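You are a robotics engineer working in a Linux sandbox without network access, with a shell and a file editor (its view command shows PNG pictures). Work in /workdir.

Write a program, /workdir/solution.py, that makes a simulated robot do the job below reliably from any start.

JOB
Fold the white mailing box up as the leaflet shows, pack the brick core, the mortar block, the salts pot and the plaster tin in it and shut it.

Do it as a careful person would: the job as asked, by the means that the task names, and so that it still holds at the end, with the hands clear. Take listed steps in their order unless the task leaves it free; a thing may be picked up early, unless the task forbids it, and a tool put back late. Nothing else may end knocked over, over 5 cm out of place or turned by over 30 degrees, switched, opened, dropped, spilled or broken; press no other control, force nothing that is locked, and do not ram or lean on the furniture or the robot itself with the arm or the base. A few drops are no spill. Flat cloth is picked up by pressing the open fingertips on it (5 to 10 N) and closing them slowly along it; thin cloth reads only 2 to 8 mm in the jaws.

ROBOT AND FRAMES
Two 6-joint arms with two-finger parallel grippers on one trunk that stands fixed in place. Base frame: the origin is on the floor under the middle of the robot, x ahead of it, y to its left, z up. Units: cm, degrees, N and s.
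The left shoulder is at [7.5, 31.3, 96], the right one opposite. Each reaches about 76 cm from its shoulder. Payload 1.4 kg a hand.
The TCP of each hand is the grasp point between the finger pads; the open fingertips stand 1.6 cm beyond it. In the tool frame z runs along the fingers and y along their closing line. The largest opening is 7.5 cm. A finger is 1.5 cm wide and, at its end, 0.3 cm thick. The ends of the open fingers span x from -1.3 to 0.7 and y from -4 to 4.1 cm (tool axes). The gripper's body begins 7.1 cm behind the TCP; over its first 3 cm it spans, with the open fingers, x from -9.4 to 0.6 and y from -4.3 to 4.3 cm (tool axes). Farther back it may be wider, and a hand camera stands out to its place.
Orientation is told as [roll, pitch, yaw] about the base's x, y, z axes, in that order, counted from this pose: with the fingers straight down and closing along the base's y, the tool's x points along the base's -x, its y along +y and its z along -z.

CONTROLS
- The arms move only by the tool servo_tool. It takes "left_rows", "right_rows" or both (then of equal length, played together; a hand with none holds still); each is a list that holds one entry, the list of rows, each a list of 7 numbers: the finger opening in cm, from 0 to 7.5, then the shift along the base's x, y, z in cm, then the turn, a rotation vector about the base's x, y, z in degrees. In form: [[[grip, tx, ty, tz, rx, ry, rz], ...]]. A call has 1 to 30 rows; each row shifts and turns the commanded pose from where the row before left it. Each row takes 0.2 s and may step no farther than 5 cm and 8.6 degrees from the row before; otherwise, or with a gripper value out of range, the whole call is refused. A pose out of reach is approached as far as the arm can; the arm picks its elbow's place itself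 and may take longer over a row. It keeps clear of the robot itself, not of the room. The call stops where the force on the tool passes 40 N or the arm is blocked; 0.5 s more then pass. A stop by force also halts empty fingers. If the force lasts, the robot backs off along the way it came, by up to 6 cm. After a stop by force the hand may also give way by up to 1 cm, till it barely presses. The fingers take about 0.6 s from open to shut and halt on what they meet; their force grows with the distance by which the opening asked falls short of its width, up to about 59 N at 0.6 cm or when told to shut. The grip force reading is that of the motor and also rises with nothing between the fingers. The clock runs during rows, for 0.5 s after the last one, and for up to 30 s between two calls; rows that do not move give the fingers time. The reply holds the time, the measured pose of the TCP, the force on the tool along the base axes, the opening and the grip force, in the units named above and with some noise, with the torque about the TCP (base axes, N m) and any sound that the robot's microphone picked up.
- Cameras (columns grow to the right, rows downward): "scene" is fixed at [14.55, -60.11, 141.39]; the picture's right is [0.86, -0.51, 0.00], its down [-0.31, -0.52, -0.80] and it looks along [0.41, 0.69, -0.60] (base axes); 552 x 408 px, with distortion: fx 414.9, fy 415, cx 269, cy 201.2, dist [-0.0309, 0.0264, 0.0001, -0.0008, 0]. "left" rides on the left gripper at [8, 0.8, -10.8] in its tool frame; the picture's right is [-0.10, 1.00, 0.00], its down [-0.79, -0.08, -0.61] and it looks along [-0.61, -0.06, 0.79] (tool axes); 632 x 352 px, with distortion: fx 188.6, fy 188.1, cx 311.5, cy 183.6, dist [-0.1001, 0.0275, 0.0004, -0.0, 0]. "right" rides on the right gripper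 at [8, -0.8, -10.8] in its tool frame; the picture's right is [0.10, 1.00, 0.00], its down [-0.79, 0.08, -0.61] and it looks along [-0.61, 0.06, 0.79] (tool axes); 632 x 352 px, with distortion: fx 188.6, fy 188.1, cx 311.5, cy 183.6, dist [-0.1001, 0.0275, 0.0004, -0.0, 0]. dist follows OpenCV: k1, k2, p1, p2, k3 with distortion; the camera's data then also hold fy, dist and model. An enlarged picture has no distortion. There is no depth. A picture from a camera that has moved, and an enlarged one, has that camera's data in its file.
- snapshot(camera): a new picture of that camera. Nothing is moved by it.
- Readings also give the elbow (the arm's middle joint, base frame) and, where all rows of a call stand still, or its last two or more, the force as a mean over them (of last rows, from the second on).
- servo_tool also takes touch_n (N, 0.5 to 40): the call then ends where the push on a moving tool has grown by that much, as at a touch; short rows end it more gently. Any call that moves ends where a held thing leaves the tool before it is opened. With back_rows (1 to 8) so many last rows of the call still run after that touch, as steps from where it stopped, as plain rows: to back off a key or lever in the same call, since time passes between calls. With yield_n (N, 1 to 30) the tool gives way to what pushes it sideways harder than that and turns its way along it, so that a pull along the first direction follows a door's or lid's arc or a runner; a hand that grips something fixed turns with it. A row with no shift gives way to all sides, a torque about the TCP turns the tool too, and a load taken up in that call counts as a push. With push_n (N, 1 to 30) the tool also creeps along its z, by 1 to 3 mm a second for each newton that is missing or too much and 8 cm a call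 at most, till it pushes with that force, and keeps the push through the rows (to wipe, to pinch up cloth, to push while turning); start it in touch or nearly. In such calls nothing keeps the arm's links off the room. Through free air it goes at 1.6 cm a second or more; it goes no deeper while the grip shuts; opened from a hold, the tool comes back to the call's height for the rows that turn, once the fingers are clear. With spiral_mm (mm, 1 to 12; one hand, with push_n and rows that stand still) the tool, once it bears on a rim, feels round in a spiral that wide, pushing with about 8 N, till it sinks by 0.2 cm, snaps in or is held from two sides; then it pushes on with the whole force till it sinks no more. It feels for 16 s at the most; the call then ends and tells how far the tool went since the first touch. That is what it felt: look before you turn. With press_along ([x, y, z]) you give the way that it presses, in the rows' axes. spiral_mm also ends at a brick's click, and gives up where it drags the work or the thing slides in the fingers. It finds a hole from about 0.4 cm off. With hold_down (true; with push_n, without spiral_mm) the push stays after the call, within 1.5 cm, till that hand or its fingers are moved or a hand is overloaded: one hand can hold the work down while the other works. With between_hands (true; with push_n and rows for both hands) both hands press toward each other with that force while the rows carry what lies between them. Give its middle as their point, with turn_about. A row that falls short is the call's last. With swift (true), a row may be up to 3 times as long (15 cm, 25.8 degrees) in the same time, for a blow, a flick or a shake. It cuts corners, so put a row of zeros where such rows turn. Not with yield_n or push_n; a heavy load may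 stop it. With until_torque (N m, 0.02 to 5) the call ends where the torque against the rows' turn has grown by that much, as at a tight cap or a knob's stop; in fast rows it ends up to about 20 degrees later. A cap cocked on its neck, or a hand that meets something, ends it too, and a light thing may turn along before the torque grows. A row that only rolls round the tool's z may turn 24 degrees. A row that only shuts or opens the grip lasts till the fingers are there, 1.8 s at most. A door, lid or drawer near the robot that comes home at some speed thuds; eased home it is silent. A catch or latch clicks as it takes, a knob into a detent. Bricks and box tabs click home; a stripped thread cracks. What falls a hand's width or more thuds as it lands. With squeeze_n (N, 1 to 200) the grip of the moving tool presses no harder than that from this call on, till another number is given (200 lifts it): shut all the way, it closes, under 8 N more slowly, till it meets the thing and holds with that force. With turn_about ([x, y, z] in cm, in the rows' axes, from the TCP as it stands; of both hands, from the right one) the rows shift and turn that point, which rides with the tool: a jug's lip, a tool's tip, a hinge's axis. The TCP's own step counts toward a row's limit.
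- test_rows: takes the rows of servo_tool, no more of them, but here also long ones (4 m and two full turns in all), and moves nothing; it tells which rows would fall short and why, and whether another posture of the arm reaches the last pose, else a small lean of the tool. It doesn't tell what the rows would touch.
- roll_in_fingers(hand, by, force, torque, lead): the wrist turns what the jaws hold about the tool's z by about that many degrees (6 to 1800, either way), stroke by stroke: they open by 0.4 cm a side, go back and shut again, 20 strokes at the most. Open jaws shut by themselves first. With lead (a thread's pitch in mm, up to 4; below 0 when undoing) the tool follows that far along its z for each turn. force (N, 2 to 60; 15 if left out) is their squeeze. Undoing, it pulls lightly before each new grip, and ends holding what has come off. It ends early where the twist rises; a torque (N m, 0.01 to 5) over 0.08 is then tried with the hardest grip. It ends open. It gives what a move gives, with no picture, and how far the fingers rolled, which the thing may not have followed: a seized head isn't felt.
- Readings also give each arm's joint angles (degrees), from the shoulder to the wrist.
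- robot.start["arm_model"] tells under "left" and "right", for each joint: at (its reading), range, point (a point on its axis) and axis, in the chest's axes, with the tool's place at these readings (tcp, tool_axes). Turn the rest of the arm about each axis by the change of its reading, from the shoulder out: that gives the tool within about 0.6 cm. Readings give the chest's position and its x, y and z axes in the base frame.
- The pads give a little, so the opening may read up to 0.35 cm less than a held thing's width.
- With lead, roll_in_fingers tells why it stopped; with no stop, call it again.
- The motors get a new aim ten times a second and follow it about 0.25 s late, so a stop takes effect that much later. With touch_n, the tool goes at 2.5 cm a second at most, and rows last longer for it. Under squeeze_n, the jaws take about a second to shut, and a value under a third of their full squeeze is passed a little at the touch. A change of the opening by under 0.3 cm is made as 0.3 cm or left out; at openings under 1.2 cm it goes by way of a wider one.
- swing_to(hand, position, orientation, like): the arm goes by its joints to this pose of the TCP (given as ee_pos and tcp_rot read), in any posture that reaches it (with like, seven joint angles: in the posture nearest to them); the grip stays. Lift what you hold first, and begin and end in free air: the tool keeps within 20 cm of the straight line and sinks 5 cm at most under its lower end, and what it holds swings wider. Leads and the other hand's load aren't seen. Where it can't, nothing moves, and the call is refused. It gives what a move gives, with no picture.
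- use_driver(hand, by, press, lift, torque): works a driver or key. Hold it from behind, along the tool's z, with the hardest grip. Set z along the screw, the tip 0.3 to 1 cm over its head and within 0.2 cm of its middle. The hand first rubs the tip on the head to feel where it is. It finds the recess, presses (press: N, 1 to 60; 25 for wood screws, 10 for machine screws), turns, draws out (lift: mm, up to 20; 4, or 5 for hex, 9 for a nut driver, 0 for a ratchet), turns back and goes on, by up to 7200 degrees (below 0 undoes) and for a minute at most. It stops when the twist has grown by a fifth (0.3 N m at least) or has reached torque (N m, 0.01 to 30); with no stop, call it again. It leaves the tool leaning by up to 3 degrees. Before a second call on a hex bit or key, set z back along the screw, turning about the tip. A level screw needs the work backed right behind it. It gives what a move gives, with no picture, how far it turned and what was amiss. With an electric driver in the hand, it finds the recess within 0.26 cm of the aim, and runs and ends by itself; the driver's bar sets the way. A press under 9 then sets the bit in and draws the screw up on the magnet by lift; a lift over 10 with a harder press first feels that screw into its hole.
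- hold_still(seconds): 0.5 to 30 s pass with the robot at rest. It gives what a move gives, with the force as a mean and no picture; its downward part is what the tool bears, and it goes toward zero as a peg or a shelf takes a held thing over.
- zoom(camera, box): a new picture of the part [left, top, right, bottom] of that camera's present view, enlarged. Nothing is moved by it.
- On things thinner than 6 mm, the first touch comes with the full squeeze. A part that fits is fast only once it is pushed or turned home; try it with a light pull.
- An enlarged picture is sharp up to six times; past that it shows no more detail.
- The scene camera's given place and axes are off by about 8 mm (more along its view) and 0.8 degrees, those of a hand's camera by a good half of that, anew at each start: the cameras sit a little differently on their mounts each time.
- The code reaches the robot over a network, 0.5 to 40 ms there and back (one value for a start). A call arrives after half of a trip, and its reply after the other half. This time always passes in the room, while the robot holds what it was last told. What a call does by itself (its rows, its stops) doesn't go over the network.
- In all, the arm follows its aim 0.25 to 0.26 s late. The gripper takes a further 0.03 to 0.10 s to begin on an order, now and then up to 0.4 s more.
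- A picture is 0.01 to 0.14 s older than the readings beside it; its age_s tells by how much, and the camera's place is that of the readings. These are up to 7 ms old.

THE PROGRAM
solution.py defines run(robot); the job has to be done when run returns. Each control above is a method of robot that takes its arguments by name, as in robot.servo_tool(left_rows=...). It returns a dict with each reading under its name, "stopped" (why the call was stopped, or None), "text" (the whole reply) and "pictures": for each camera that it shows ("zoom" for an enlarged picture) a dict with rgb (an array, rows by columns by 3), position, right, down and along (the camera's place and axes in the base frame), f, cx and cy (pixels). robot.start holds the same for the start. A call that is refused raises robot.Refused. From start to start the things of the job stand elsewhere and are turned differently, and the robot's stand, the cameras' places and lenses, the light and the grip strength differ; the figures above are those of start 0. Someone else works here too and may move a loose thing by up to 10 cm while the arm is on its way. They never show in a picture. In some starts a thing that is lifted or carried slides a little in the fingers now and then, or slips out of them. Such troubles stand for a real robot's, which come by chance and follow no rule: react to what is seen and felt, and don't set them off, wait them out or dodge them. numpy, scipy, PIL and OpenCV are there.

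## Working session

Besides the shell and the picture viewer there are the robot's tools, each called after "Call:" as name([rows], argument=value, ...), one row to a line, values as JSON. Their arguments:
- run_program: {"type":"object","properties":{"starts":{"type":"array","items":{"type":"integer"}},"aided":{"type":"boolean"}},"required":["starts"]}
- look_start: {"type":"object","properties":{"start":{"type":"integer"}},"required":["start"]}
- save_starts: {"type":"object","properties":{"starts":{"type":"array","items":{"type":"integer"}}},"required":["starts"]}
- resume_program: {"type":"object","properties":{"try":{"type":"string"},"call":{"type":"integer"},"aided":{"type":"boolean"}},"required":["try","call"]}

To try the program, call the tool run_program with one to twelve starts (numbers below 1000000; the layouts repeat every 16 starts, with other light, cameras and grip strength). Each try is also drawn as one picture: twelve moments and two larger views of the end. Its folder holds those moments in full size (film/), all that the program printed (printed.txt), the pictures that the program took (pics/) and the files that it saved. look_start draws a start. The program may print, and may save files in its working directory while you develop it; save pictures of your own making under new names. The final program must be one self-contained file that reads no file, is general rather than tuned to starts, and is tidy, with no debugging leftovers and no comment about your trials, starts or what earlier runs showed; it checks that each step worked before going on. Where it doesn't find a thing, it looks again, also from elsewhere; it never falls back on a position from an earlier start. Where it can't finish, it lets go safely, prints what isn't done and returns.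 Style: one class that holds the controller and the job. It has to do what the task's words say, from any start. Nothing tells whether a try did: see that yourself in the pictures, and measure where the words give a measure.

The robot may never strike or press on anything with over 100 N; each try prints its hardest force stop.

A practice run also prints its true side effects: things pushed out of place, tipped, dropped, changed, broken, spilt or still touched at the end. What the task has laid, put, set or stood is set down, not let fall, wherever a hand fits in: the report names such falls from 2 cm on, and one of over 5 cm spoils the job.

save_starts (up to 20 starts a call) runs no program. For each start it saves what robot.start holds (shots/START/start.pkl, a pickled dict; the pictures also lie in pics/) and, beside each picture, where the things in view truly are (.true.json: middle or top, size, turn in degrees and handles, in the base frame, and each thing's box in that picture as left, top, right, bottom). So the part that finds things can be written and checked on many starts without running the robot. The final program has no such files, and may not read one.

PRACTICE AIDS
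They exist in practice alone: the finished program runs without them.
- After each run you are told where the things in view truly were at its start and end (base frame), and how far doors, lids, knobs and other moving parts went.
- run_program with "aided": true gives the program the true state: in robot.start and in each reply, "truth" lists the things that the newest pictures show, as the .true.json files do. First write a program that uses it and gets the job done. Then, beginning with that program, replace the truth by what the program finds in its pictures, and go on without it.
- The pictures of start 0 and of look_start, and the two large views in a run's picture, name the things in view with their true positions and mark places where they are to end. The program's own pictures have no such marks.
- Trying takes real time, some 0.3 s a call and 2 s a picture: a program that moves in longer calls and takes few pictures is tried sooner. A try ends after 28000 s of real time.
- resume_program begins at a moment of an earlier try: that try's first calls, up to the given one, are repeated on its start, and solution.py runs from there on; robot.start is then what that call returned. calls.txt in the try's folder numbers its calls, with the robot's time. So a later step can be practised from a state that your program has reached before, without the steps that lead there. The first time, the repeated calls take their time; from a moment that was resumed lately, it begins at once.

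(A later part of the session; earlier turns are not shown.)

```bash
cd /workdir; ls; wc -l src/*; cat mk.sh
```

```text
__pycache__
exp.py
fake.py
fc2.py
fc3.py
fitcam.py
fitcol.py
fitkin.py
fo.py
fr.py
kin.py
lay.py
main.py
mk.sh
mont.py
old_stroking.txt
ov.py
pics
plan.py
recs.py
runs
sec.py
shots
solution.py
src
start0
t1.py
t_fit.py
vis.py
wr.py
  320 src/a_head.py
  324 src/b_ctrl.py
  134 src/c_see.py
  564 src/d_job.py
  132 src/z_dev.py
 1474 total
#!/bin/bash
# usage: mk.sh 'python dict for CONFIG'
cd /workdir; cat src/a_head.py src/b_ctrl.py src/c_see.py src/d_job.py > main.py
cat main.py src/z_dev.py > solution.py; echo "CONFIG = ${1:-{\}}" >> solution.py
python3 -m py_compile solution.py
```

```bash
cd /workdir; cat src/a_head.py src/b_ctrl.py
```

```text
"""Folds the white mailing box, packs the four samples in it and shuts it.

One model holds the flat-pack box (a tree of hinged panels) and the errors of
both arms and all cameras. It is fitted to the card's outline in the pictures
after every step. Each step is a family of hand paths, from which a search
picks the one that keeps farthest from all limits and obstacles.

Units are cm, degrees and N. On the flat card, u runs across the side walls
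and v towards the lid.
"""
from collections import namedtuple

import cv2
import numpy as np
from scipy.ndimage import map_coordinates
from scipy.spatial.transform import Rotation

HANDS = ("left", "right")
OTHER = {"left": "right", "right": "left"}
X, Y, UP = np.eye(3)
NONE = np.zeros(3)
TABLE = 74.0


# ---------------------------------------------------------------- geometry

def vec(*parts):
    return np.stack(np.broadcast_arrays(*parts), -1).astype(float)


def times(amount, direction):
    return np.asarray(amount, float)[..., None] * direction


def dot(a, b):
    return np.einsum("...i,...i->...", a, b)


def length(v):
    return np.sqrt(dot(v, v))


def unit(v):
    return v / (length(v)[..., None] + 1e-12)


def sin(angle):
    return np.sin(np.radians(angle))


def cos(angle):
    return np.cos(np.radians(angle))


def atan(y, x):
    return np.degrees(np.arctan2(y, x))


def turn(axis, angle=1.0):
    """Rotation matrices for the rotation vectors axis * angle."""
    w = np.radians(times(angle, np.asarray(axis, float)))
    return Rotation.from_rotvec(w.reshape(-1, 3)).as_matrix().reshape(w.shape + (3,))


def rotvec(R):
    w = Rotation.from_matrix(R.reshape(-1, 3, 3)).as_rotvec()
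    return np.degrees(w).reshape(R.shape[:-1])


def apply(R, v):
    return np.einsum("...ij,...j->...i", R, v)


def inverse(R):
    return np.swapaxes(R, -1, -2)


def axes(x, y, z):
    return np.stack(np.broadcast_arrays(x, y, z), -1)


# ---------------------------------------------------------------- the arms

DOWN = np.diag([-1.0, 1.0, -1.0])
MOUNT = {"left": np.array([6.0, 30.0, 96.0]), "right": np.array([6.0, -30.0, 96.0])}
SHOULDER, UPPER, FORE, CRANK, WRIST, HAND, OFFSET = 2.0, 26.4, 25.23, 13.77, 7.37, 16.65, 4.4
LOWEST = np.array([-148.0, -88.0, 18.0, -88.0, -88.0, -118.0])
HIGHEST = np.array([148.0, 118.0, 175.0, 88.0, 88.0, 118.0])
SERVO_GIVE = np.degrees(0.01 / np.array([80, 80, 80, 10, 10, 10]))  # degrees per N cm
LINK_GIVE = np.array([0, 0.0007, 0.0014, 0.004, 0.0055, 0])
FRICTION = np.array([0.3, 0.78, 0.55, 0.45, 0.5, 0.4])  # how far a joint trails its aim
TIP = 1.6
OPEN = 7.5


def arm_links(hand, q):
    """Origins and axes of upper arm, forearm, wrist and tool, and the joints' points and axes."""
    swing, lift, elbow, pitch, yaw, roll = np.moveaxis(q, -1, 0)
    out = vec(cos(swing), sin(swing), 0)
    side = np.cross(UP, out)
    upper, fore, wrist, across = (
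        times(sin(a), out) + times(cos(a), UP)
        for a in (lift, lift + elbow - CRANK, lift + elbow + pitch, lift + elbow + pitch - 90))
    at_shoulder = MOUNT[hand] + SHOULDER * out
    at_elbow = at_shoulder + UPPER * upper
    at_wrist = at_elbow + FORE * fore
    at_hand = at_wrist + WRIST * wrist
    z = times(cos(yaw), wrist) + times(sin(yaw), side)
    x = times(-cos(roll), across) + times(sin(roll), np.cross(across, z))
    origins = np.stack([at_shoulder, at_elbow, at_wrist, at_hand + HAND * z + OFFSET * x], -2)
    frames = [axes(a, side, np.cross(a, side)) for a in (upper, fore, wrist)]
    frames = np.stack(frames + [axes(x, np.cross(z, x), z)], -3)
    points = np.stack([MOUNT[hand] + 0 * out, at_shoulder, at_elbow, at_wrist, at_hand, at_hand], -2)
    return origins, frames, points, np.stack([UP + 0 * out, side, side, side, across, z], -2)


def tool_pose(hand, q):
    origins, frames = arm_links(hand, q)[:2]
    return origins[..., 3, :], frames[..., 3, :, :]


def arm_joints(hand, p, R):
    """Joint angles for a tool pose. Beyond reach, the elbow angle runs past straight."""
    x, z = R[..., 0], R[..., 2]
    at_hand = p - HAND * z - OFFSET * x - MOUNT[hand]
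    swing = atan(at_hand[..., 1], at_hand[..., 0])
    out = vec(cos(swing), sin(swing), 0)
    lean = atan(dot(z, out), -z[..., 2])
    yaw = np.degrees(np.arcsin(np.clip(dot(z, np.cross(UP, out)), -1, 1)))
    across = times(cos(lean), out) + times(sin(lean), UP)
    roll = atan(dot(x, np.cross(across, z)), -dot(x, across))
    ahead = dot(at_hand, out) - SHOULDER - WRIST * sin(lean)
    above = at_hand[..., 2] + WRIST * cos(lean)
    span = np.hypot(ahead, above)
    bend = np.degrees(np.arccos(np.clip((span ** 2 - UPPER ** 2 - FORE ** 2) / (2 * UPPER * FORE), -1, 1)))
    lift = atan(ahead, above) - atan(FORE * sin(bend), UPPER + FORE * cos(bend))
    elbow = bend + CRANK - 3 * np.maximum(span - UPPER - FORE, 0)
    return vec(swing, lift, elbow, 180 - lean - lift - elbow, yaw, roll)


def joint_load(hand, q, force):
    """Joint torques with which the fingertips push with this force."""
    origins, frames, points, hinges = arm_links(hand, q)
    tip = origins[..., 3, :] + TIP * frames[..., 3, :, 2]
    return dot(np.cross(hinges, tip[..., None, :] - points), force[..., None, :])


def own_weight(hand, q):
    """Torques that the arm's weight puts on its joints 2 to 5, in about N m."""
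    origins, _, points, hinges = arm_links(hand, q)
    ends = np.concatenate([points[..., 1:5, :], origins[..., 3:, :]], -2)
    centres = (ends[..., :-1, :] + ends[..., 1:, :]) / 2
    masses = np.triu(np.tile([0.14, 0.1, 0.08, 0.07], (4, 1)))
    levers = masses @ centres - masses.sum(1)[:, None] * points[..., 1:5, :]
    return dot(np.cross(levers, -UP), hinges[..., 1:5, :])


def arm_balls():
    """Balls that fill the arm: link, x, y, z, radius and the way that they move as the jaws open."""
    rods = [(0, (6, 0, 0), (26, 0, 0), 4.6, 4), (1, (1, 0, 6), (26, 0, -1), 3.7, 7),
            (2, (1.7, 0, -2.3), (7.2, 0, 6.6), 3.5, 3), (2, (0, -1.8, 0.4), (0, 1.8, 0.4), 3.4, 2),
            (3, (-4.4, 0, -17), (-4.4, 0, -11), 3.0, 3), (3, (4, 0, -11.5), (9.3, 0, -11.9), 1.9, 3)]
    rods += [(3, (x, -4.8, -8.2), (x, 4.8, -8.2), 1.5, 5) for x in (-8.2, -4.4, -0.6)]
    balls = [(link, *at, r, 0) for link, a, b, r, n in rods for at in np.linspace(a, b, n)]
    slices = [(-5.8, -8.4, 1.2, 4), (-4, -5.4, 0.9, 4), (-2.6, -4.0, 0.62, 4), (-1.4, -3.0, 0.42, 4),
              (-0.3, -2.1, 0.28, 3), (0.6, -1.35, 0.2, 3), (1.45, -0.5, 0.15, 2)]
    balls += [(3, x, jaw * r, z, r, jaw) for z, heel, r, n in slices
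              for x in np.linspace(0.65 - r, heel, n) for jaw in (1, -1)]
    return np.array(balls)


BALLS = arm_balls()
LINK, RADIUS = BALLS[:, 0].astype(int), BALLS[:, 4]
FROM_TIP = np.where(LINK == 3, np.minimum(TIP - BALLS[:, 3], 14), 14)
CAMERA_BALLS = (LINK == 3) & (BALLS[:, 1] > 3)
BULK = (RADIUS > 0.8) | (FROM_TIP < 0.5)

# A pose of one hand, the force that it is to push with, its speed in cm a
# row, the state of the box with the panels that the fingers may touch, and a
# direction in which it doesn't matter where the fingertips come to lie.
Way = namedtuple("Way", "p R gap force step box touch loose", defaults=(0.0, NONE, 3.0, None, (), NONE))
MOST_LAG = 9.3  # a hand that trails its command by more counts as blocked


# ---------------------------------------------------------------- the box

HALF = 0.14  # of the card's thickness
Panel = namedtuple("Panel", "parent hinge outward outline")


def box_panels():
    def whole(half):
        return half + [(-u, v) for u, v in half[::-1]]

    panels = {
        "tilt+": Panel(None, (10.15, 0), (-1, 0), []),
        "tilt-": Panel("tilt+", (-10.15, 0), (1, 0), []),
        "base": Panel("tilt-", (0, 0), (0, 1), whole([(10.15, -7.67), (10.15, 7.67)])),
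        "front": Panel("base", (0, -7.67), (0, -1), whole([(10.25, -13.15), (10.25, -7.67)])),
        "top": Panel("front", (0, -13.15), (0, -1), whole([(9.83, -13.78), (9.85, -13.15)])),
        "inner": Panel("top", (0, -13.78), (0, -1), whole(
            [(3.85, -19.1), (4.1, -19.4), (7.1, -19.4), (7.35, -19.1), (9.55, -19.1), (9.83, -13.78)])),
        "back": Panel("base", (0, 7.67), (0, 1), whole([(10.15, 7.67), (10.15, 13.17)])),
        "lid": Panel("back", (0, 13.17), (0, 1), whole([(9.77, 13.17), (9.77, 27.46)])),
        "flap": Panel("lid", (0, 27.46), (0, 1), whole([(9.2, 27.46), (8.05, 32.25)])),
    }
    for tag, s in (("+", 1), ("-", -1)):
        wall = [(10.15, -7.4), (15.62, -7.4), (15.62, 7.3), (10.15, 7.3)]
        ear = [(10.5, 7.3), (15.41, 7.3), (15.41, 11.3), (14.42, 13.3), (10.5, 13.3)]
        wing = [(9.77, 13.8), (10.6, 14), (11.5, 14.55), (12.5, 15.65), (13.5, 17.15),
                (14.35, 18.95), (14.35, 25.05), (9.77, 26.85)]
        panels["side" + tag] = Panel("base", (10.15 * s, 0), (s, 0), [(u * s, v) for u, v in wall])
        panels["wing" + tag] = Panel("lid", (9.77 * s, 22), (s, 0), [(u * s, v) for u, v in wing])
        for end, t in (("front", -1), ("back", 1)):
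            panels[end + " ear" + tag] = Panel("side" + tag, (12.95 * s, 7.3 * t), (0, t),
                                               [(u * s, v * t) for u, v in ear])
    return panels


PANELS = box_panels()
NAMES = list(PANELS)
CARD = [k for k, name in enumerate(NAMES) if PANELS[name].outline]
# The state of the box: x, y, z, two small tilts, its heading and then each crease's angle.
CREASE = {name: 6 + k for k, name in enumerate(NAMES)}


def box_frames(box):
    """Axes and origin of each panel: they map a point of the flat card into the room."""
    placed = {None: (turn(UP, box[5]) @ turn([box[3], box[4], 0]), box[:3])}
    for name, panel in PANELS.items():
        R, origin = placed[panel.parent]
        hinge = np.array([*panel.hinge, 0])
        fold = turn(np.cross([*panel.outward, 0], UP), box[CREASE[name]])
        placed[name] = R @ fold, origin + R @ (hinge - fold @ hinge)
    return np.array([placed[n][0] for n in NAMES]), np.array([placed[n][1] for n in NAMES])


def card_tables():
    """Points along all panel edges, a map of the flat card, and which crease moves which panel."""
    points, outward, owner = [], [], []
    chart = np.full((600, 400), -1, np.int16)
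    for k in CARD:
        corners = np.array(PANELS[NAMES[k]].outline)
        cv2.fillPoly(chart, [np.int32(np.round((corners + (20, 24)) * 10))], k)
        for a, b in zip(corners, np.roll(corners, -1, 0)):
            normal = unit(np.cross([*(b - a), 0], UP))
            normal *= np.sign(normal[:2] @ (a + b - 2 * corners.mean(0)))
            count = int(length(b - a) / 0.45)
            for i in range(count):
                points.append([*(a + (b - a) * (i + 0.5) / count), 0])
                outward.append(normal)
                owner.append(k)
    moves = np.eye(len(NAMES), dtype=bool)
    for k, name in enumerate(NAMES):
        if PANELS[name].parent:
            moves[k] |= moves[NAMES.index(PANELS[name].parent)]
    return np.array(points), np.array(outward), np.array(owner), chart, moves


EDGE_POINTS, EDGE_OUTWARD, EDGE_OWNER, CHART, MOVES = card_tables()
BOUNDS = {k: (np.array([*np.min(PANELS[NAMES[k]].outline, 0), -HALF]),
              np.array([*np.max(PANELS[NAMES[k]].outline, 0), HALF])) for k in CARD}

# The samples' widths and heights, and places for them on the box's floor.
SIZES = {"brick core": (4.4, 2.9), "mortar block": (4.0, 2.8), "salts pot": (4.4, 3.0), "plaster tin": (5.2, 2.6)}
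SPOTS = np.array([(-5.8, 3.0), (-2.2, -1.8), (2.2, 3.0), (5.8, -1.8)])

# The estimated state. Of an arm: joint offsets, its mount, the sag of its links, its camera's mount.
ARM = {"left": slice(0, 22), "right": slice(22, 44)}
SCENE, BOX = slice(44, 50), slice(50, 56 + len(NAMES))
ARM_MEAN = [0] * 10 + [-0.6, 0] + [0.06, 0.2, 0.6, 0.9] + [0] * 6
ARM_SPREAD = [2.5] * 6 + [0.5] * 6 + [0.15, 0.25, 0.6, 0.6] + [0.35] * 3 + [0.5] * 3


# ---------------------------------------------------------------- cameras

def project(picture, position, R, points):
    """Pixels of points for a camera at this pose. Points far off its axis get a pixel outside."""
    local = (points - position) @ R
    ahead = local[..., 2] > 0.42 * length(local)
    depth = np.where(ahead, local[..., 2], 1e3)
    x, y = local[..., 0] / depth, local[..., 1] / depth
    k1, k2, p1, p2, k3 = picture.get("dist", np.zeros(5))
    r2 = x * x + y * y
    scale = 1 + r2 * (k1 + r2 * (k2 + r2 * k3))
    column = picture["cx"] + picture["f"] * (x * scale + 2 * p1 * x * y + p2 * (r2 + 2 * x * x))
    row = picture["cy"] + picture.get("fy", picture["f"]) * (y * scale + p1 * (r2 + 2 * y * y) + 2 * p2 * x * y)
    return np.where(ahead[..., None], vec(column, row), -1e4)


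def sample(image, pixels):
    return map_coordinates(image, [pixels[..., 1], pixels[..., 0]], order=1, cval=np.nan)


def stated_pose(picture):
    R = axes(picture["right"], picture["down"], picture["along"])
    return np.asarray(picture["position"], float), Rotation.from_matrix(R).as_matrix()


def cast(frames, eye, rays):
    """The panel that each ray meets first (-1 for none) and how far away."""
    met, nearest = np.full(rays.shape[:-1], -1), np.full(rays.shape[:-1], np.inf)
    for k in CARD:
        start, along = (eye - frames[1][k]) @ frames[0][k], rays @ frames[0][k]
        far = -start[2] / (along[..., 2] + 1e-12)
        at = np.clip(np.round((start[:2] + times(far, along[..., :2]) + (20, 24)) * 10), 0, (399, 599)).astype(int)
        hit = (CHART[at[..., 1], at[..., 0]] == k) & (far > 0) & (far < nearest)
        met[hit], nearest[hit] = k, far[hit]
    return met, nearest


def unease(slack):
    """Below 1 while there is room to spare, and rising steeply when there is none."""
    short = np.minimum(slack, 0)
    return np.exp(-np.maximum(slack, 0)) - short + short ** 2 / 2


class Setback(Exception):
    """A step went wrong in a way that a new look and a new try may mend."""


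class BoxPacker:
    """Moves the arms, keeps track of the box and does the job."""

    def __init__(self, robot):
        self.robot = robot
        self.reading = robot.start
        self.random = np.random.default_rng(0)
        self.state = np.zeros(BOX.stop)
        self.state[:44] = ARM_MEAN * 2
        self.state[BOX][:3] = 45, 0, TABLE + HALF
        self.spread = np.diag(np.square(ARM_SPREAD * 2 + [0.8] * 6 + [0.01] * (6 + len(NAMES))))
        self.aim, self.lead, self.now, self.camera_mount = {}, {}, {}, {}
        self.holding = {hand: False for hand in HANDS}
        self.carried = {hand: 0.0 for hand in HANDS}
        self.things, self.facing = {}, {}
        self.leaflet = 200.0
        for hand in HANDS:
            p, R = self.read_pose(hand)
            eye, view = stated_pose(robot.start["pictures"][hand])
            self.camera_mount[hand] = R.T @ (eye - p), R.T @ view
            self.take_up(hand, p, R)

    # ------------------------------------------------------------ arm model

    def read_pose(self, hand):
        R = Rotation.from_euler("xyz", self.reading[hand + "_tcp_rot"], degrees=True).as_matrix()
< truncated lines 348-370 >
...d the aim that adds the force."""
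        errors = self.state[ARM[hand]]
        untilt = turn(-errors[9:12])
        q = arm_joints(hand, apply(untilt, p - errors[6:9] - MOUNT[hand]) + MOUNT[hand], untilt @ R)
        load = joint_load(hand, q, force)
        q = q - self.joint_error(hand, q - errors[:6], errors) + LINK_GIVE * load
        return q, q + SERVO_GIVE * load

    @staticmethod
    def balls(links, gap, which=slice(None)):
        origins, frames = links[:2]
        local = BALLS[which, 1:4] + times(times(gap, BALLS[which, 5] / 2), Y)
        return origins[..., LINK[which], :] + apply(frames[..., LINK[which], :, :], local)

    # ------------------------------------------------------------ moving

    def take_up(self, hand, p, R):
        """Start counting from this commanded pose."""
        self.aim[hand] = p, R
        self.lead[hand] = np.zeros(6)
        gap = min(self.reading[hand + "_finger_gap"], OPEN)
        self.now[hand] = Way(*self.true_pose(hand, arm_joints(hand, p, R)), gap)
        self.holding[hand] = False

    def send(self, aims, **options):
        """Play (joint aim, opening) rows for one or both hands."""
        count = max(len(rows) for rows in aims.values())
        played = {hand: [] for hand in aims}
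        for i in range(count):
            steps = {}
            for hand, rows in aims.items():
                q, gap = rows[min(i, len(rows) - 1)]
                (p0, R0), (p1, R1) = self.aim[hand], tool_pose(hand, q)
                self.aim[hand] = p1, R1
                steps[hand] = float(np.clip(gap, 0, OPEN)), p1 - p0, rotvec(R1 @ R0.T)
            parts = int(max(max(length(d) / 4.95, length(w) / 8.55) for _, d, w in steps.values())) + 1
            for hand, (gap, d, w) in steps.items():
                played[hand] += [[gap, *(d / parts).tolist(), *(w / parts).tolist()]] * parts
        for first in range(0, len(played[hand]), 30):
            self.reading = self.robot.servo_tool(
                **{hand + "_rows": [rows[first:first + 30]] for hand, rows in played.items()}, **options)
            stopped = self.reading["stopped"]
            if stopped:
                meant = {hand: [(arm_joints(hand, *self.aim[hand]), self.now[hand].gap)] for hand in HANDS}
                self.aim = {hand: self.read_pose(hand) for hand in HANDS}
                if "left the tool" in stopped and not any(self.carried.values()):
                    return self.send(meant, **options)
            if stopped or "out of reach" in self.reading["text"]:
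                self.recover(list(aims))
                raise Setback("the arm stopped: " + (stopped or "out of reach"))

    def recover(self, hands):
        """After a stop the commanded pose is unknown: rise clear and set it anew."""
        for hand in hands:
            gap = self.now[hand].gap if self.carried[hand] else min(self.reading[hand + "_finger_gap"], OPEN)
            back = unit(UP - self.read_pose(hand)[1][:, 2]) * 2
            self.reading = self.robot.servo_tool(**{hand + "_rows": [[[gap, *back.tolist(), 0, 0, 0]] * 4]})
            p, R = self.read_pose(hand)
            try:
                angles = Rotation.from_matrix(R @ DOWN).as_euler("xyz", degrees=True)
                self.reading = self.robot.swing_to(hand=hand, position=p.tolist(), orientation=angles.tolist(),
                                                   like=list(self.reading[hand + "_joint angles"]))
            except self.robot.Refused:
                pass
            self.take_up(hand, p, R)
            self.now[hand] = self.now[hand]._replace(gap=gap)

    def with_lead(self, hand, q, aim, gaps):
        """Rows whose aims run ahead of the joints by what friction holds them back."""
        rows = []
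        for change, target, gap in zip(np.diff(q, axis=0), aim[1:], gaps[1:]):
            self.lead[hand] = np.clip(self.lead[hand] + 3 * change, -FRICTION, FRICTION)
            rows.append((target + self.lead[hand], gap))
        return rows

    def follow(self, paths, **options):
        """Take each hand through its ways on straight lines."""
        aims = {}
        for hand, ways in paths.items():
            dense = [self.now[hand]]
            for b in ways:
                a = dense[-1]
                w = rotvec(b.R @ a.R.T)
                count = int(max(length(b.p - a.p) / b.step, length(w) / min(2.5 * b.step + 1.5, 7),
                                length(b.force - a.force) / 3, abs(b.gap - a.gap) / (1.2 * b.step))) + 1
                dense += [Way(a.p + t * (b.p - a.p), turn(w, t) @ a.R, a.gap + t * (b.gap - a.gap),
                              a.force + t * (b.force - a.force)) for t in np.arange(1, count + 1) / count]
            p, R, gaps, force = (np.array([way[i] for way in dense]) for i in range(4))
            aims[hand] = self.with_lead(hand, *self.joints_for(hand, p, R, force), gaps)
            self.now[hand] = ways[-1]
        self.send(aims, **options)

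    def miss(self, hand):
        """How far the fingertips are from where they were sent."""
        way, q = self.now[hand], self.read_joints(hand)
        p, R = self.true_pose(hand, q - LINK_GIVE * joint_load(hand, q, way.force))
        return p + TIP * R[:, 2] - way.p - TIP * way.R[:, 2]

    def felt(self, hand):
        """The force with which the fingertips push, from how far the joints trail their aims."""
        q = self.read_joints(hand)
        trail = (arm_joints(hand, *self.aim[hand]) - self.lead[hand] - q) / FRICTION
        per_newton = joint_load(hand, q, np.eye(3)) * SERVO_GIVE / FRICTION
        return np.linalg.lstsq(per_newton.T, trail, rcond=None)[0]

    def bearable(self, hand, way):
        """The way with as much of its force as the hand can give from where it is."""
        shares = np.linspace(1, 0.3, 15)
        aims = self.joints_for(hand, way.p, way.R, times(shares, way.force))[1]
        lag = length(tool_pose(hand, aims)[0] - self.read_pose(hand)[0])
        return way._replace(force=way.force * shares[np.argmin(np.maximum(lag, MOST_LAG))])

    def settle(self, hand, tolerance=0.12):
        """In free air, nudge the joints that friction has left short."""
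        way = self.now[hand]
        q = self.joints_for(hand, way.p, way.R)[0]
        for _ in range(4):
            if length(self.miss(hand)) < tolerance:
                return
            reading = self.read_joints(hand)
            error, strain = q - reading, arm_joints(hand, *self.aim[hand]) - reading
            push = np.sign(error) * np.clip(strain * np.sign(error), 0.8 * FRICTION, 1.8 * FRICTION)
            self.lead[hand] = np.where(np.abs(error) > 0.06, push, 0.5 * strain)
            self.send({hand: [(q + self.lead[hand], way.gap)] * 2})

    def travel(self, hand, way):
        """Go to a pose in free air, by the joints and round whatever is in the way."""
        start = self.joints_for(hand, self.now[hand].p, self.now[hand].R)[0]
        goal = self.joints_for(hand, way.p, way.R)[0]
        gaps = self.now[hand].gap, way.gap
        t = np.linspace(0, 1, 16)

        def route(bends, t):
            bulges = np.stack([np.sin(np.pi * t) ** 0.8 * (1 - t), np.sin(np.pi * t) ** 0.8 * t], -1)
            return start + times(t, goal - start) + 2 * np.nan_to_num(bulges) @ bends

        def cost(a):
            bends = np.stack(list(a.values()), -1).reshape(-1, 2, 6)
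            q = route(bends, t)
            strain, balls = self.strain(hand, q, q, np.interp(t, (0, 1), gaps), [way._replace(box=None, touch=())])
            each = strain + self.crowding(balls, self.present_balls(OTHER[hand]))
            ends = np.interp(t, (0, 0.2, 0.8, 1), (each[0, 0], 0, 0, each[0, -1]))
            return np.maximum(each - ends, 0).max(1) + 0.002 * length(bends).sum(1)

        ranges = {(i, j): (-r, r) for i in range(2) for j, r in enumerate((25, 35, 35, 40, 40, 30))}
        best = {name: np.zeros(1) for name in ranges}
        if cost(best)[0] > 0.45:
            worst, best = self.search(cost, ranges, count=150, rounds=5, first=best)
            if worst > 1.6:
                raise Setback("no free way for the %s hand" % hand)
        bends = np.reshape(list(best.values()), (2, 6))
        fine = np.linspace(0, 1, 60)
        p, R = tool_pose(hand, route(bends, fine))
        rows = np.maximum(length(np.diff(p, axis=0)) / 4.2, length(rotvec(R[1:] @ inverse(R[:-1]))) / 7.5)
        done = np.append(0, np.cumsum(rows + 1e-6))
        count = int(done[-1]) + 1
        marks = np.append(np.arange(count) / count, 1 - np.array([0.45, 0.15, 0]) / count) * done[-1]
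        t = np.interp(marks, done, fine)
        q = route(bends, t)
        self.now[hand] = way
        self.send({hand: self.with_lead(hand, q, q, np.interp(t, (0, 1), gaps))})

    # ------------------------------------------------------------ planning

    @property
    def box(self):
        return self.state[BOX]

    def folded(self, **angles):
        """The state of the box with some creases at other angles."""
        box = self.box.copy()
        for name, angle in angles.items():
            box[CREASE[name]] = angle
        return box

    def present_balls(self, hand):
        way = self.now[hand]
        q, aim = self.joints_for(hand, way.p, way.R, way.force)
        return np.stack([self.balls(links, way.gap, BULK)
                         for links in (self.true_links(hand, q), arm_links(hand, aim))])[:, None, None]

    @staticmethod
    def crowding(a, b):
        """How close the arms come, truly and as the controller sees them."""
        a, b = a.astype(np.float32), b.astype(np.float32)
        square = dot(a, a)[..., :, None] + dot(b, b)[..., None, :] - 2 * a @ inverse(b)
        radius = RADIUS[BULK].astype(np.float32)
        gap = (np.sqrt(np.abs(square)) - radius - radius[:, None]).min((0, -2, -1))
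        return unease((gap - 1.2) / 1.2)

    def strain(self, hand, q, aim, gap, ways):
        """For each candidate and way, how near the arm comes to its limits and to the things."""
        balls = self.balls(self.true_links(hand, q), gap)
        commanded = arm_links(hand, aim)
        aimed = self.balls(commanded, gap, BULK)
        radius = RADIUS + np.where(FROM_TIP < 1, self.carried[hand], 0)
        margin, scale = 0.15 + 0.05 * FROM_TIP, 0.25 + 0.05 * FROM_TIP
        x, z = balls[..., 0], balls[..., 2]
        play = np.minimum(np.minimum(aim, q) - LOWEST, HIGHEST - np.maximum(aim, q)).min(-1)
        total = unease(play / 4 - 0.3) + 4 * np.clip(1.5 - play, 0, 3)
        total += unease((MOST_LAG - length(commanded[0][..., 3, :] - tool_pose(hand, q)[0])) / 1.5)
        body = vec(np.maximum(aimed[..., 0] - 16.1, 0), np.maximum(aimed[..., 2] - 88, 0))
        pole = vec(np.maximum(aimed[..., 0] - 9, 0), np.maximum(np.abs(aimed[..., 1]) - 9, 0))
        total += unease((np.minimum(length(body), length(pole)) - RADIUS[BULK]).min(-1) / 1.2 - 1)
        total += unease(((z - TABLE - RADIUS - margin) / scale)[..., FROM_TIP > 1.5].min(-1))
        before_leaflet = np.maximum(self.leaflet + 0.2 * (z - TABLE) - x, z - TABLE - 32)
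        total += unease(((before_leaflet - radius - margin) / scale).min(-1) - 0.5)
        for name, place in self.things.items():
            beside = np.maximum(length((balls - place)[..., :2]) - 2.6, 0)
            room = (np.hypot(beside, np.maximum(z - place[2] - 1.5, 0)) - radius - margin) / scale
            total += unease(room.min(-1)) * [name not in way.touch for way in ways]
        near = LINK > 0
        for i, way in enumerate(ways):
            column = slice(None) if len(ways) == 1 else slice(i, i + 1)
            R, origin = box_frames(self.box if way.box is None else way.box)
            points, slack = balls[:, column][..., near, :], 9.0
            for k in CARD:
                low, high = BOUNDS[k]
                if R[k][2, 2] > 0.995 and origin[k][2] < TABLE + 1:
                    continue
                local = (points - origin[k]) @ R[k]
                room = (length(local - np.clip(local, low, high)) - (radius + margin)[near]) / scale[near]
                if NAMES[k] in way.touch:
                    room = room[..., FROM_TIP[near] > 5]
                slack = np.minimum(slack, room.min(-1))
            total[:, column] += unease(slack)
        return total, np.stack([balls[..., BULK, :], aimed])

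    def judge(self, hand, ways, count):
        p, R, gap, force = (np.stack([np.broadcast_to(way[i], (count,) + shape) for way in ways], 1)
                            for i, shape in enumerate([(3,), (3, 3), (), (3,)]))
        strain, balls = self.strain(hand, *self.joints_for(hand, p, R, force), gap, ways)
        return strain.max(1), balls

    def search(self, cost, ranges, count=250, rounds=5, first=None):
        """The cheapest setting of some parameters, by sampling ever closer round the best ones."""
        low, high = np.array(list(ranges.values()), float).T
        tried = self.random.uniform(low, high, (count, len(low)))
        if first is not None:
            tried *= self.random.uniform(0, 1, (count, 1))
            tried[0] = np.ravel(list(first.values()))
        costs = cost(dict(zip(ranges, tried.T)))
        for i in range(rounds - 1):
            keep = np.argsort(costs)[:max(4, 24 >> i)]
            parents = tried[self.random.choice(keep, count)]
            fresh = np.clip(parents + self.random.normal(size=parents.shape) * (high - low) * 0.16 * 0.65 ** i,
                            low, high)
            tried = np.vstack([tried[keep], fresh])
            costs = np.append(costs[keep], cost(dict(zip(ranges, fresh.T))))
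        return costs.min(), dict(zip(ranges, tried[costs.argmin()]))

    def choose(self, roles, count=250):
        """Settings for {hand: (build, ranges)}. build(settings) gives the ways and a dislike for them."""
        def own(settings, hand):
            return {name: value for (owner, name), value in settings.items() if owner == hand}

        def cost(settings):
            size = len(next(iter(settings.values())))
            total, balls = 0, {}
            for hand, (build, _) in roles.items():
                ways, dislike = build(own(settings, hand))
                if len(ways) > 16:
                    ways = [ways[int(round(i))] for i in np.linspace(0, len(ways) - 3, 15)] + ways[-1:]
                strain, balls[hand] = self.judge(hand, ways, size)
                total = total + strain + dislike
            first, second = sorted((balls[h] if h in balls else self.present_balls(h) for h in HANDS),
                                   key=lambda b: b.shape[2])
            if len(roles) == 2 or self.holding[OTHER[next(iter(roles))]]:
                total = total + self.crowding(first[:, :, -1:], second).max(1)
            return total

        ranges = {(hand, name): span for hand, (_, spans) in roles.items() for name, span in spans.items()}
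        worst, best = self.search(cost, ranges, count)
        return worst, {hand: own(best, hand) for hand in roles}
```

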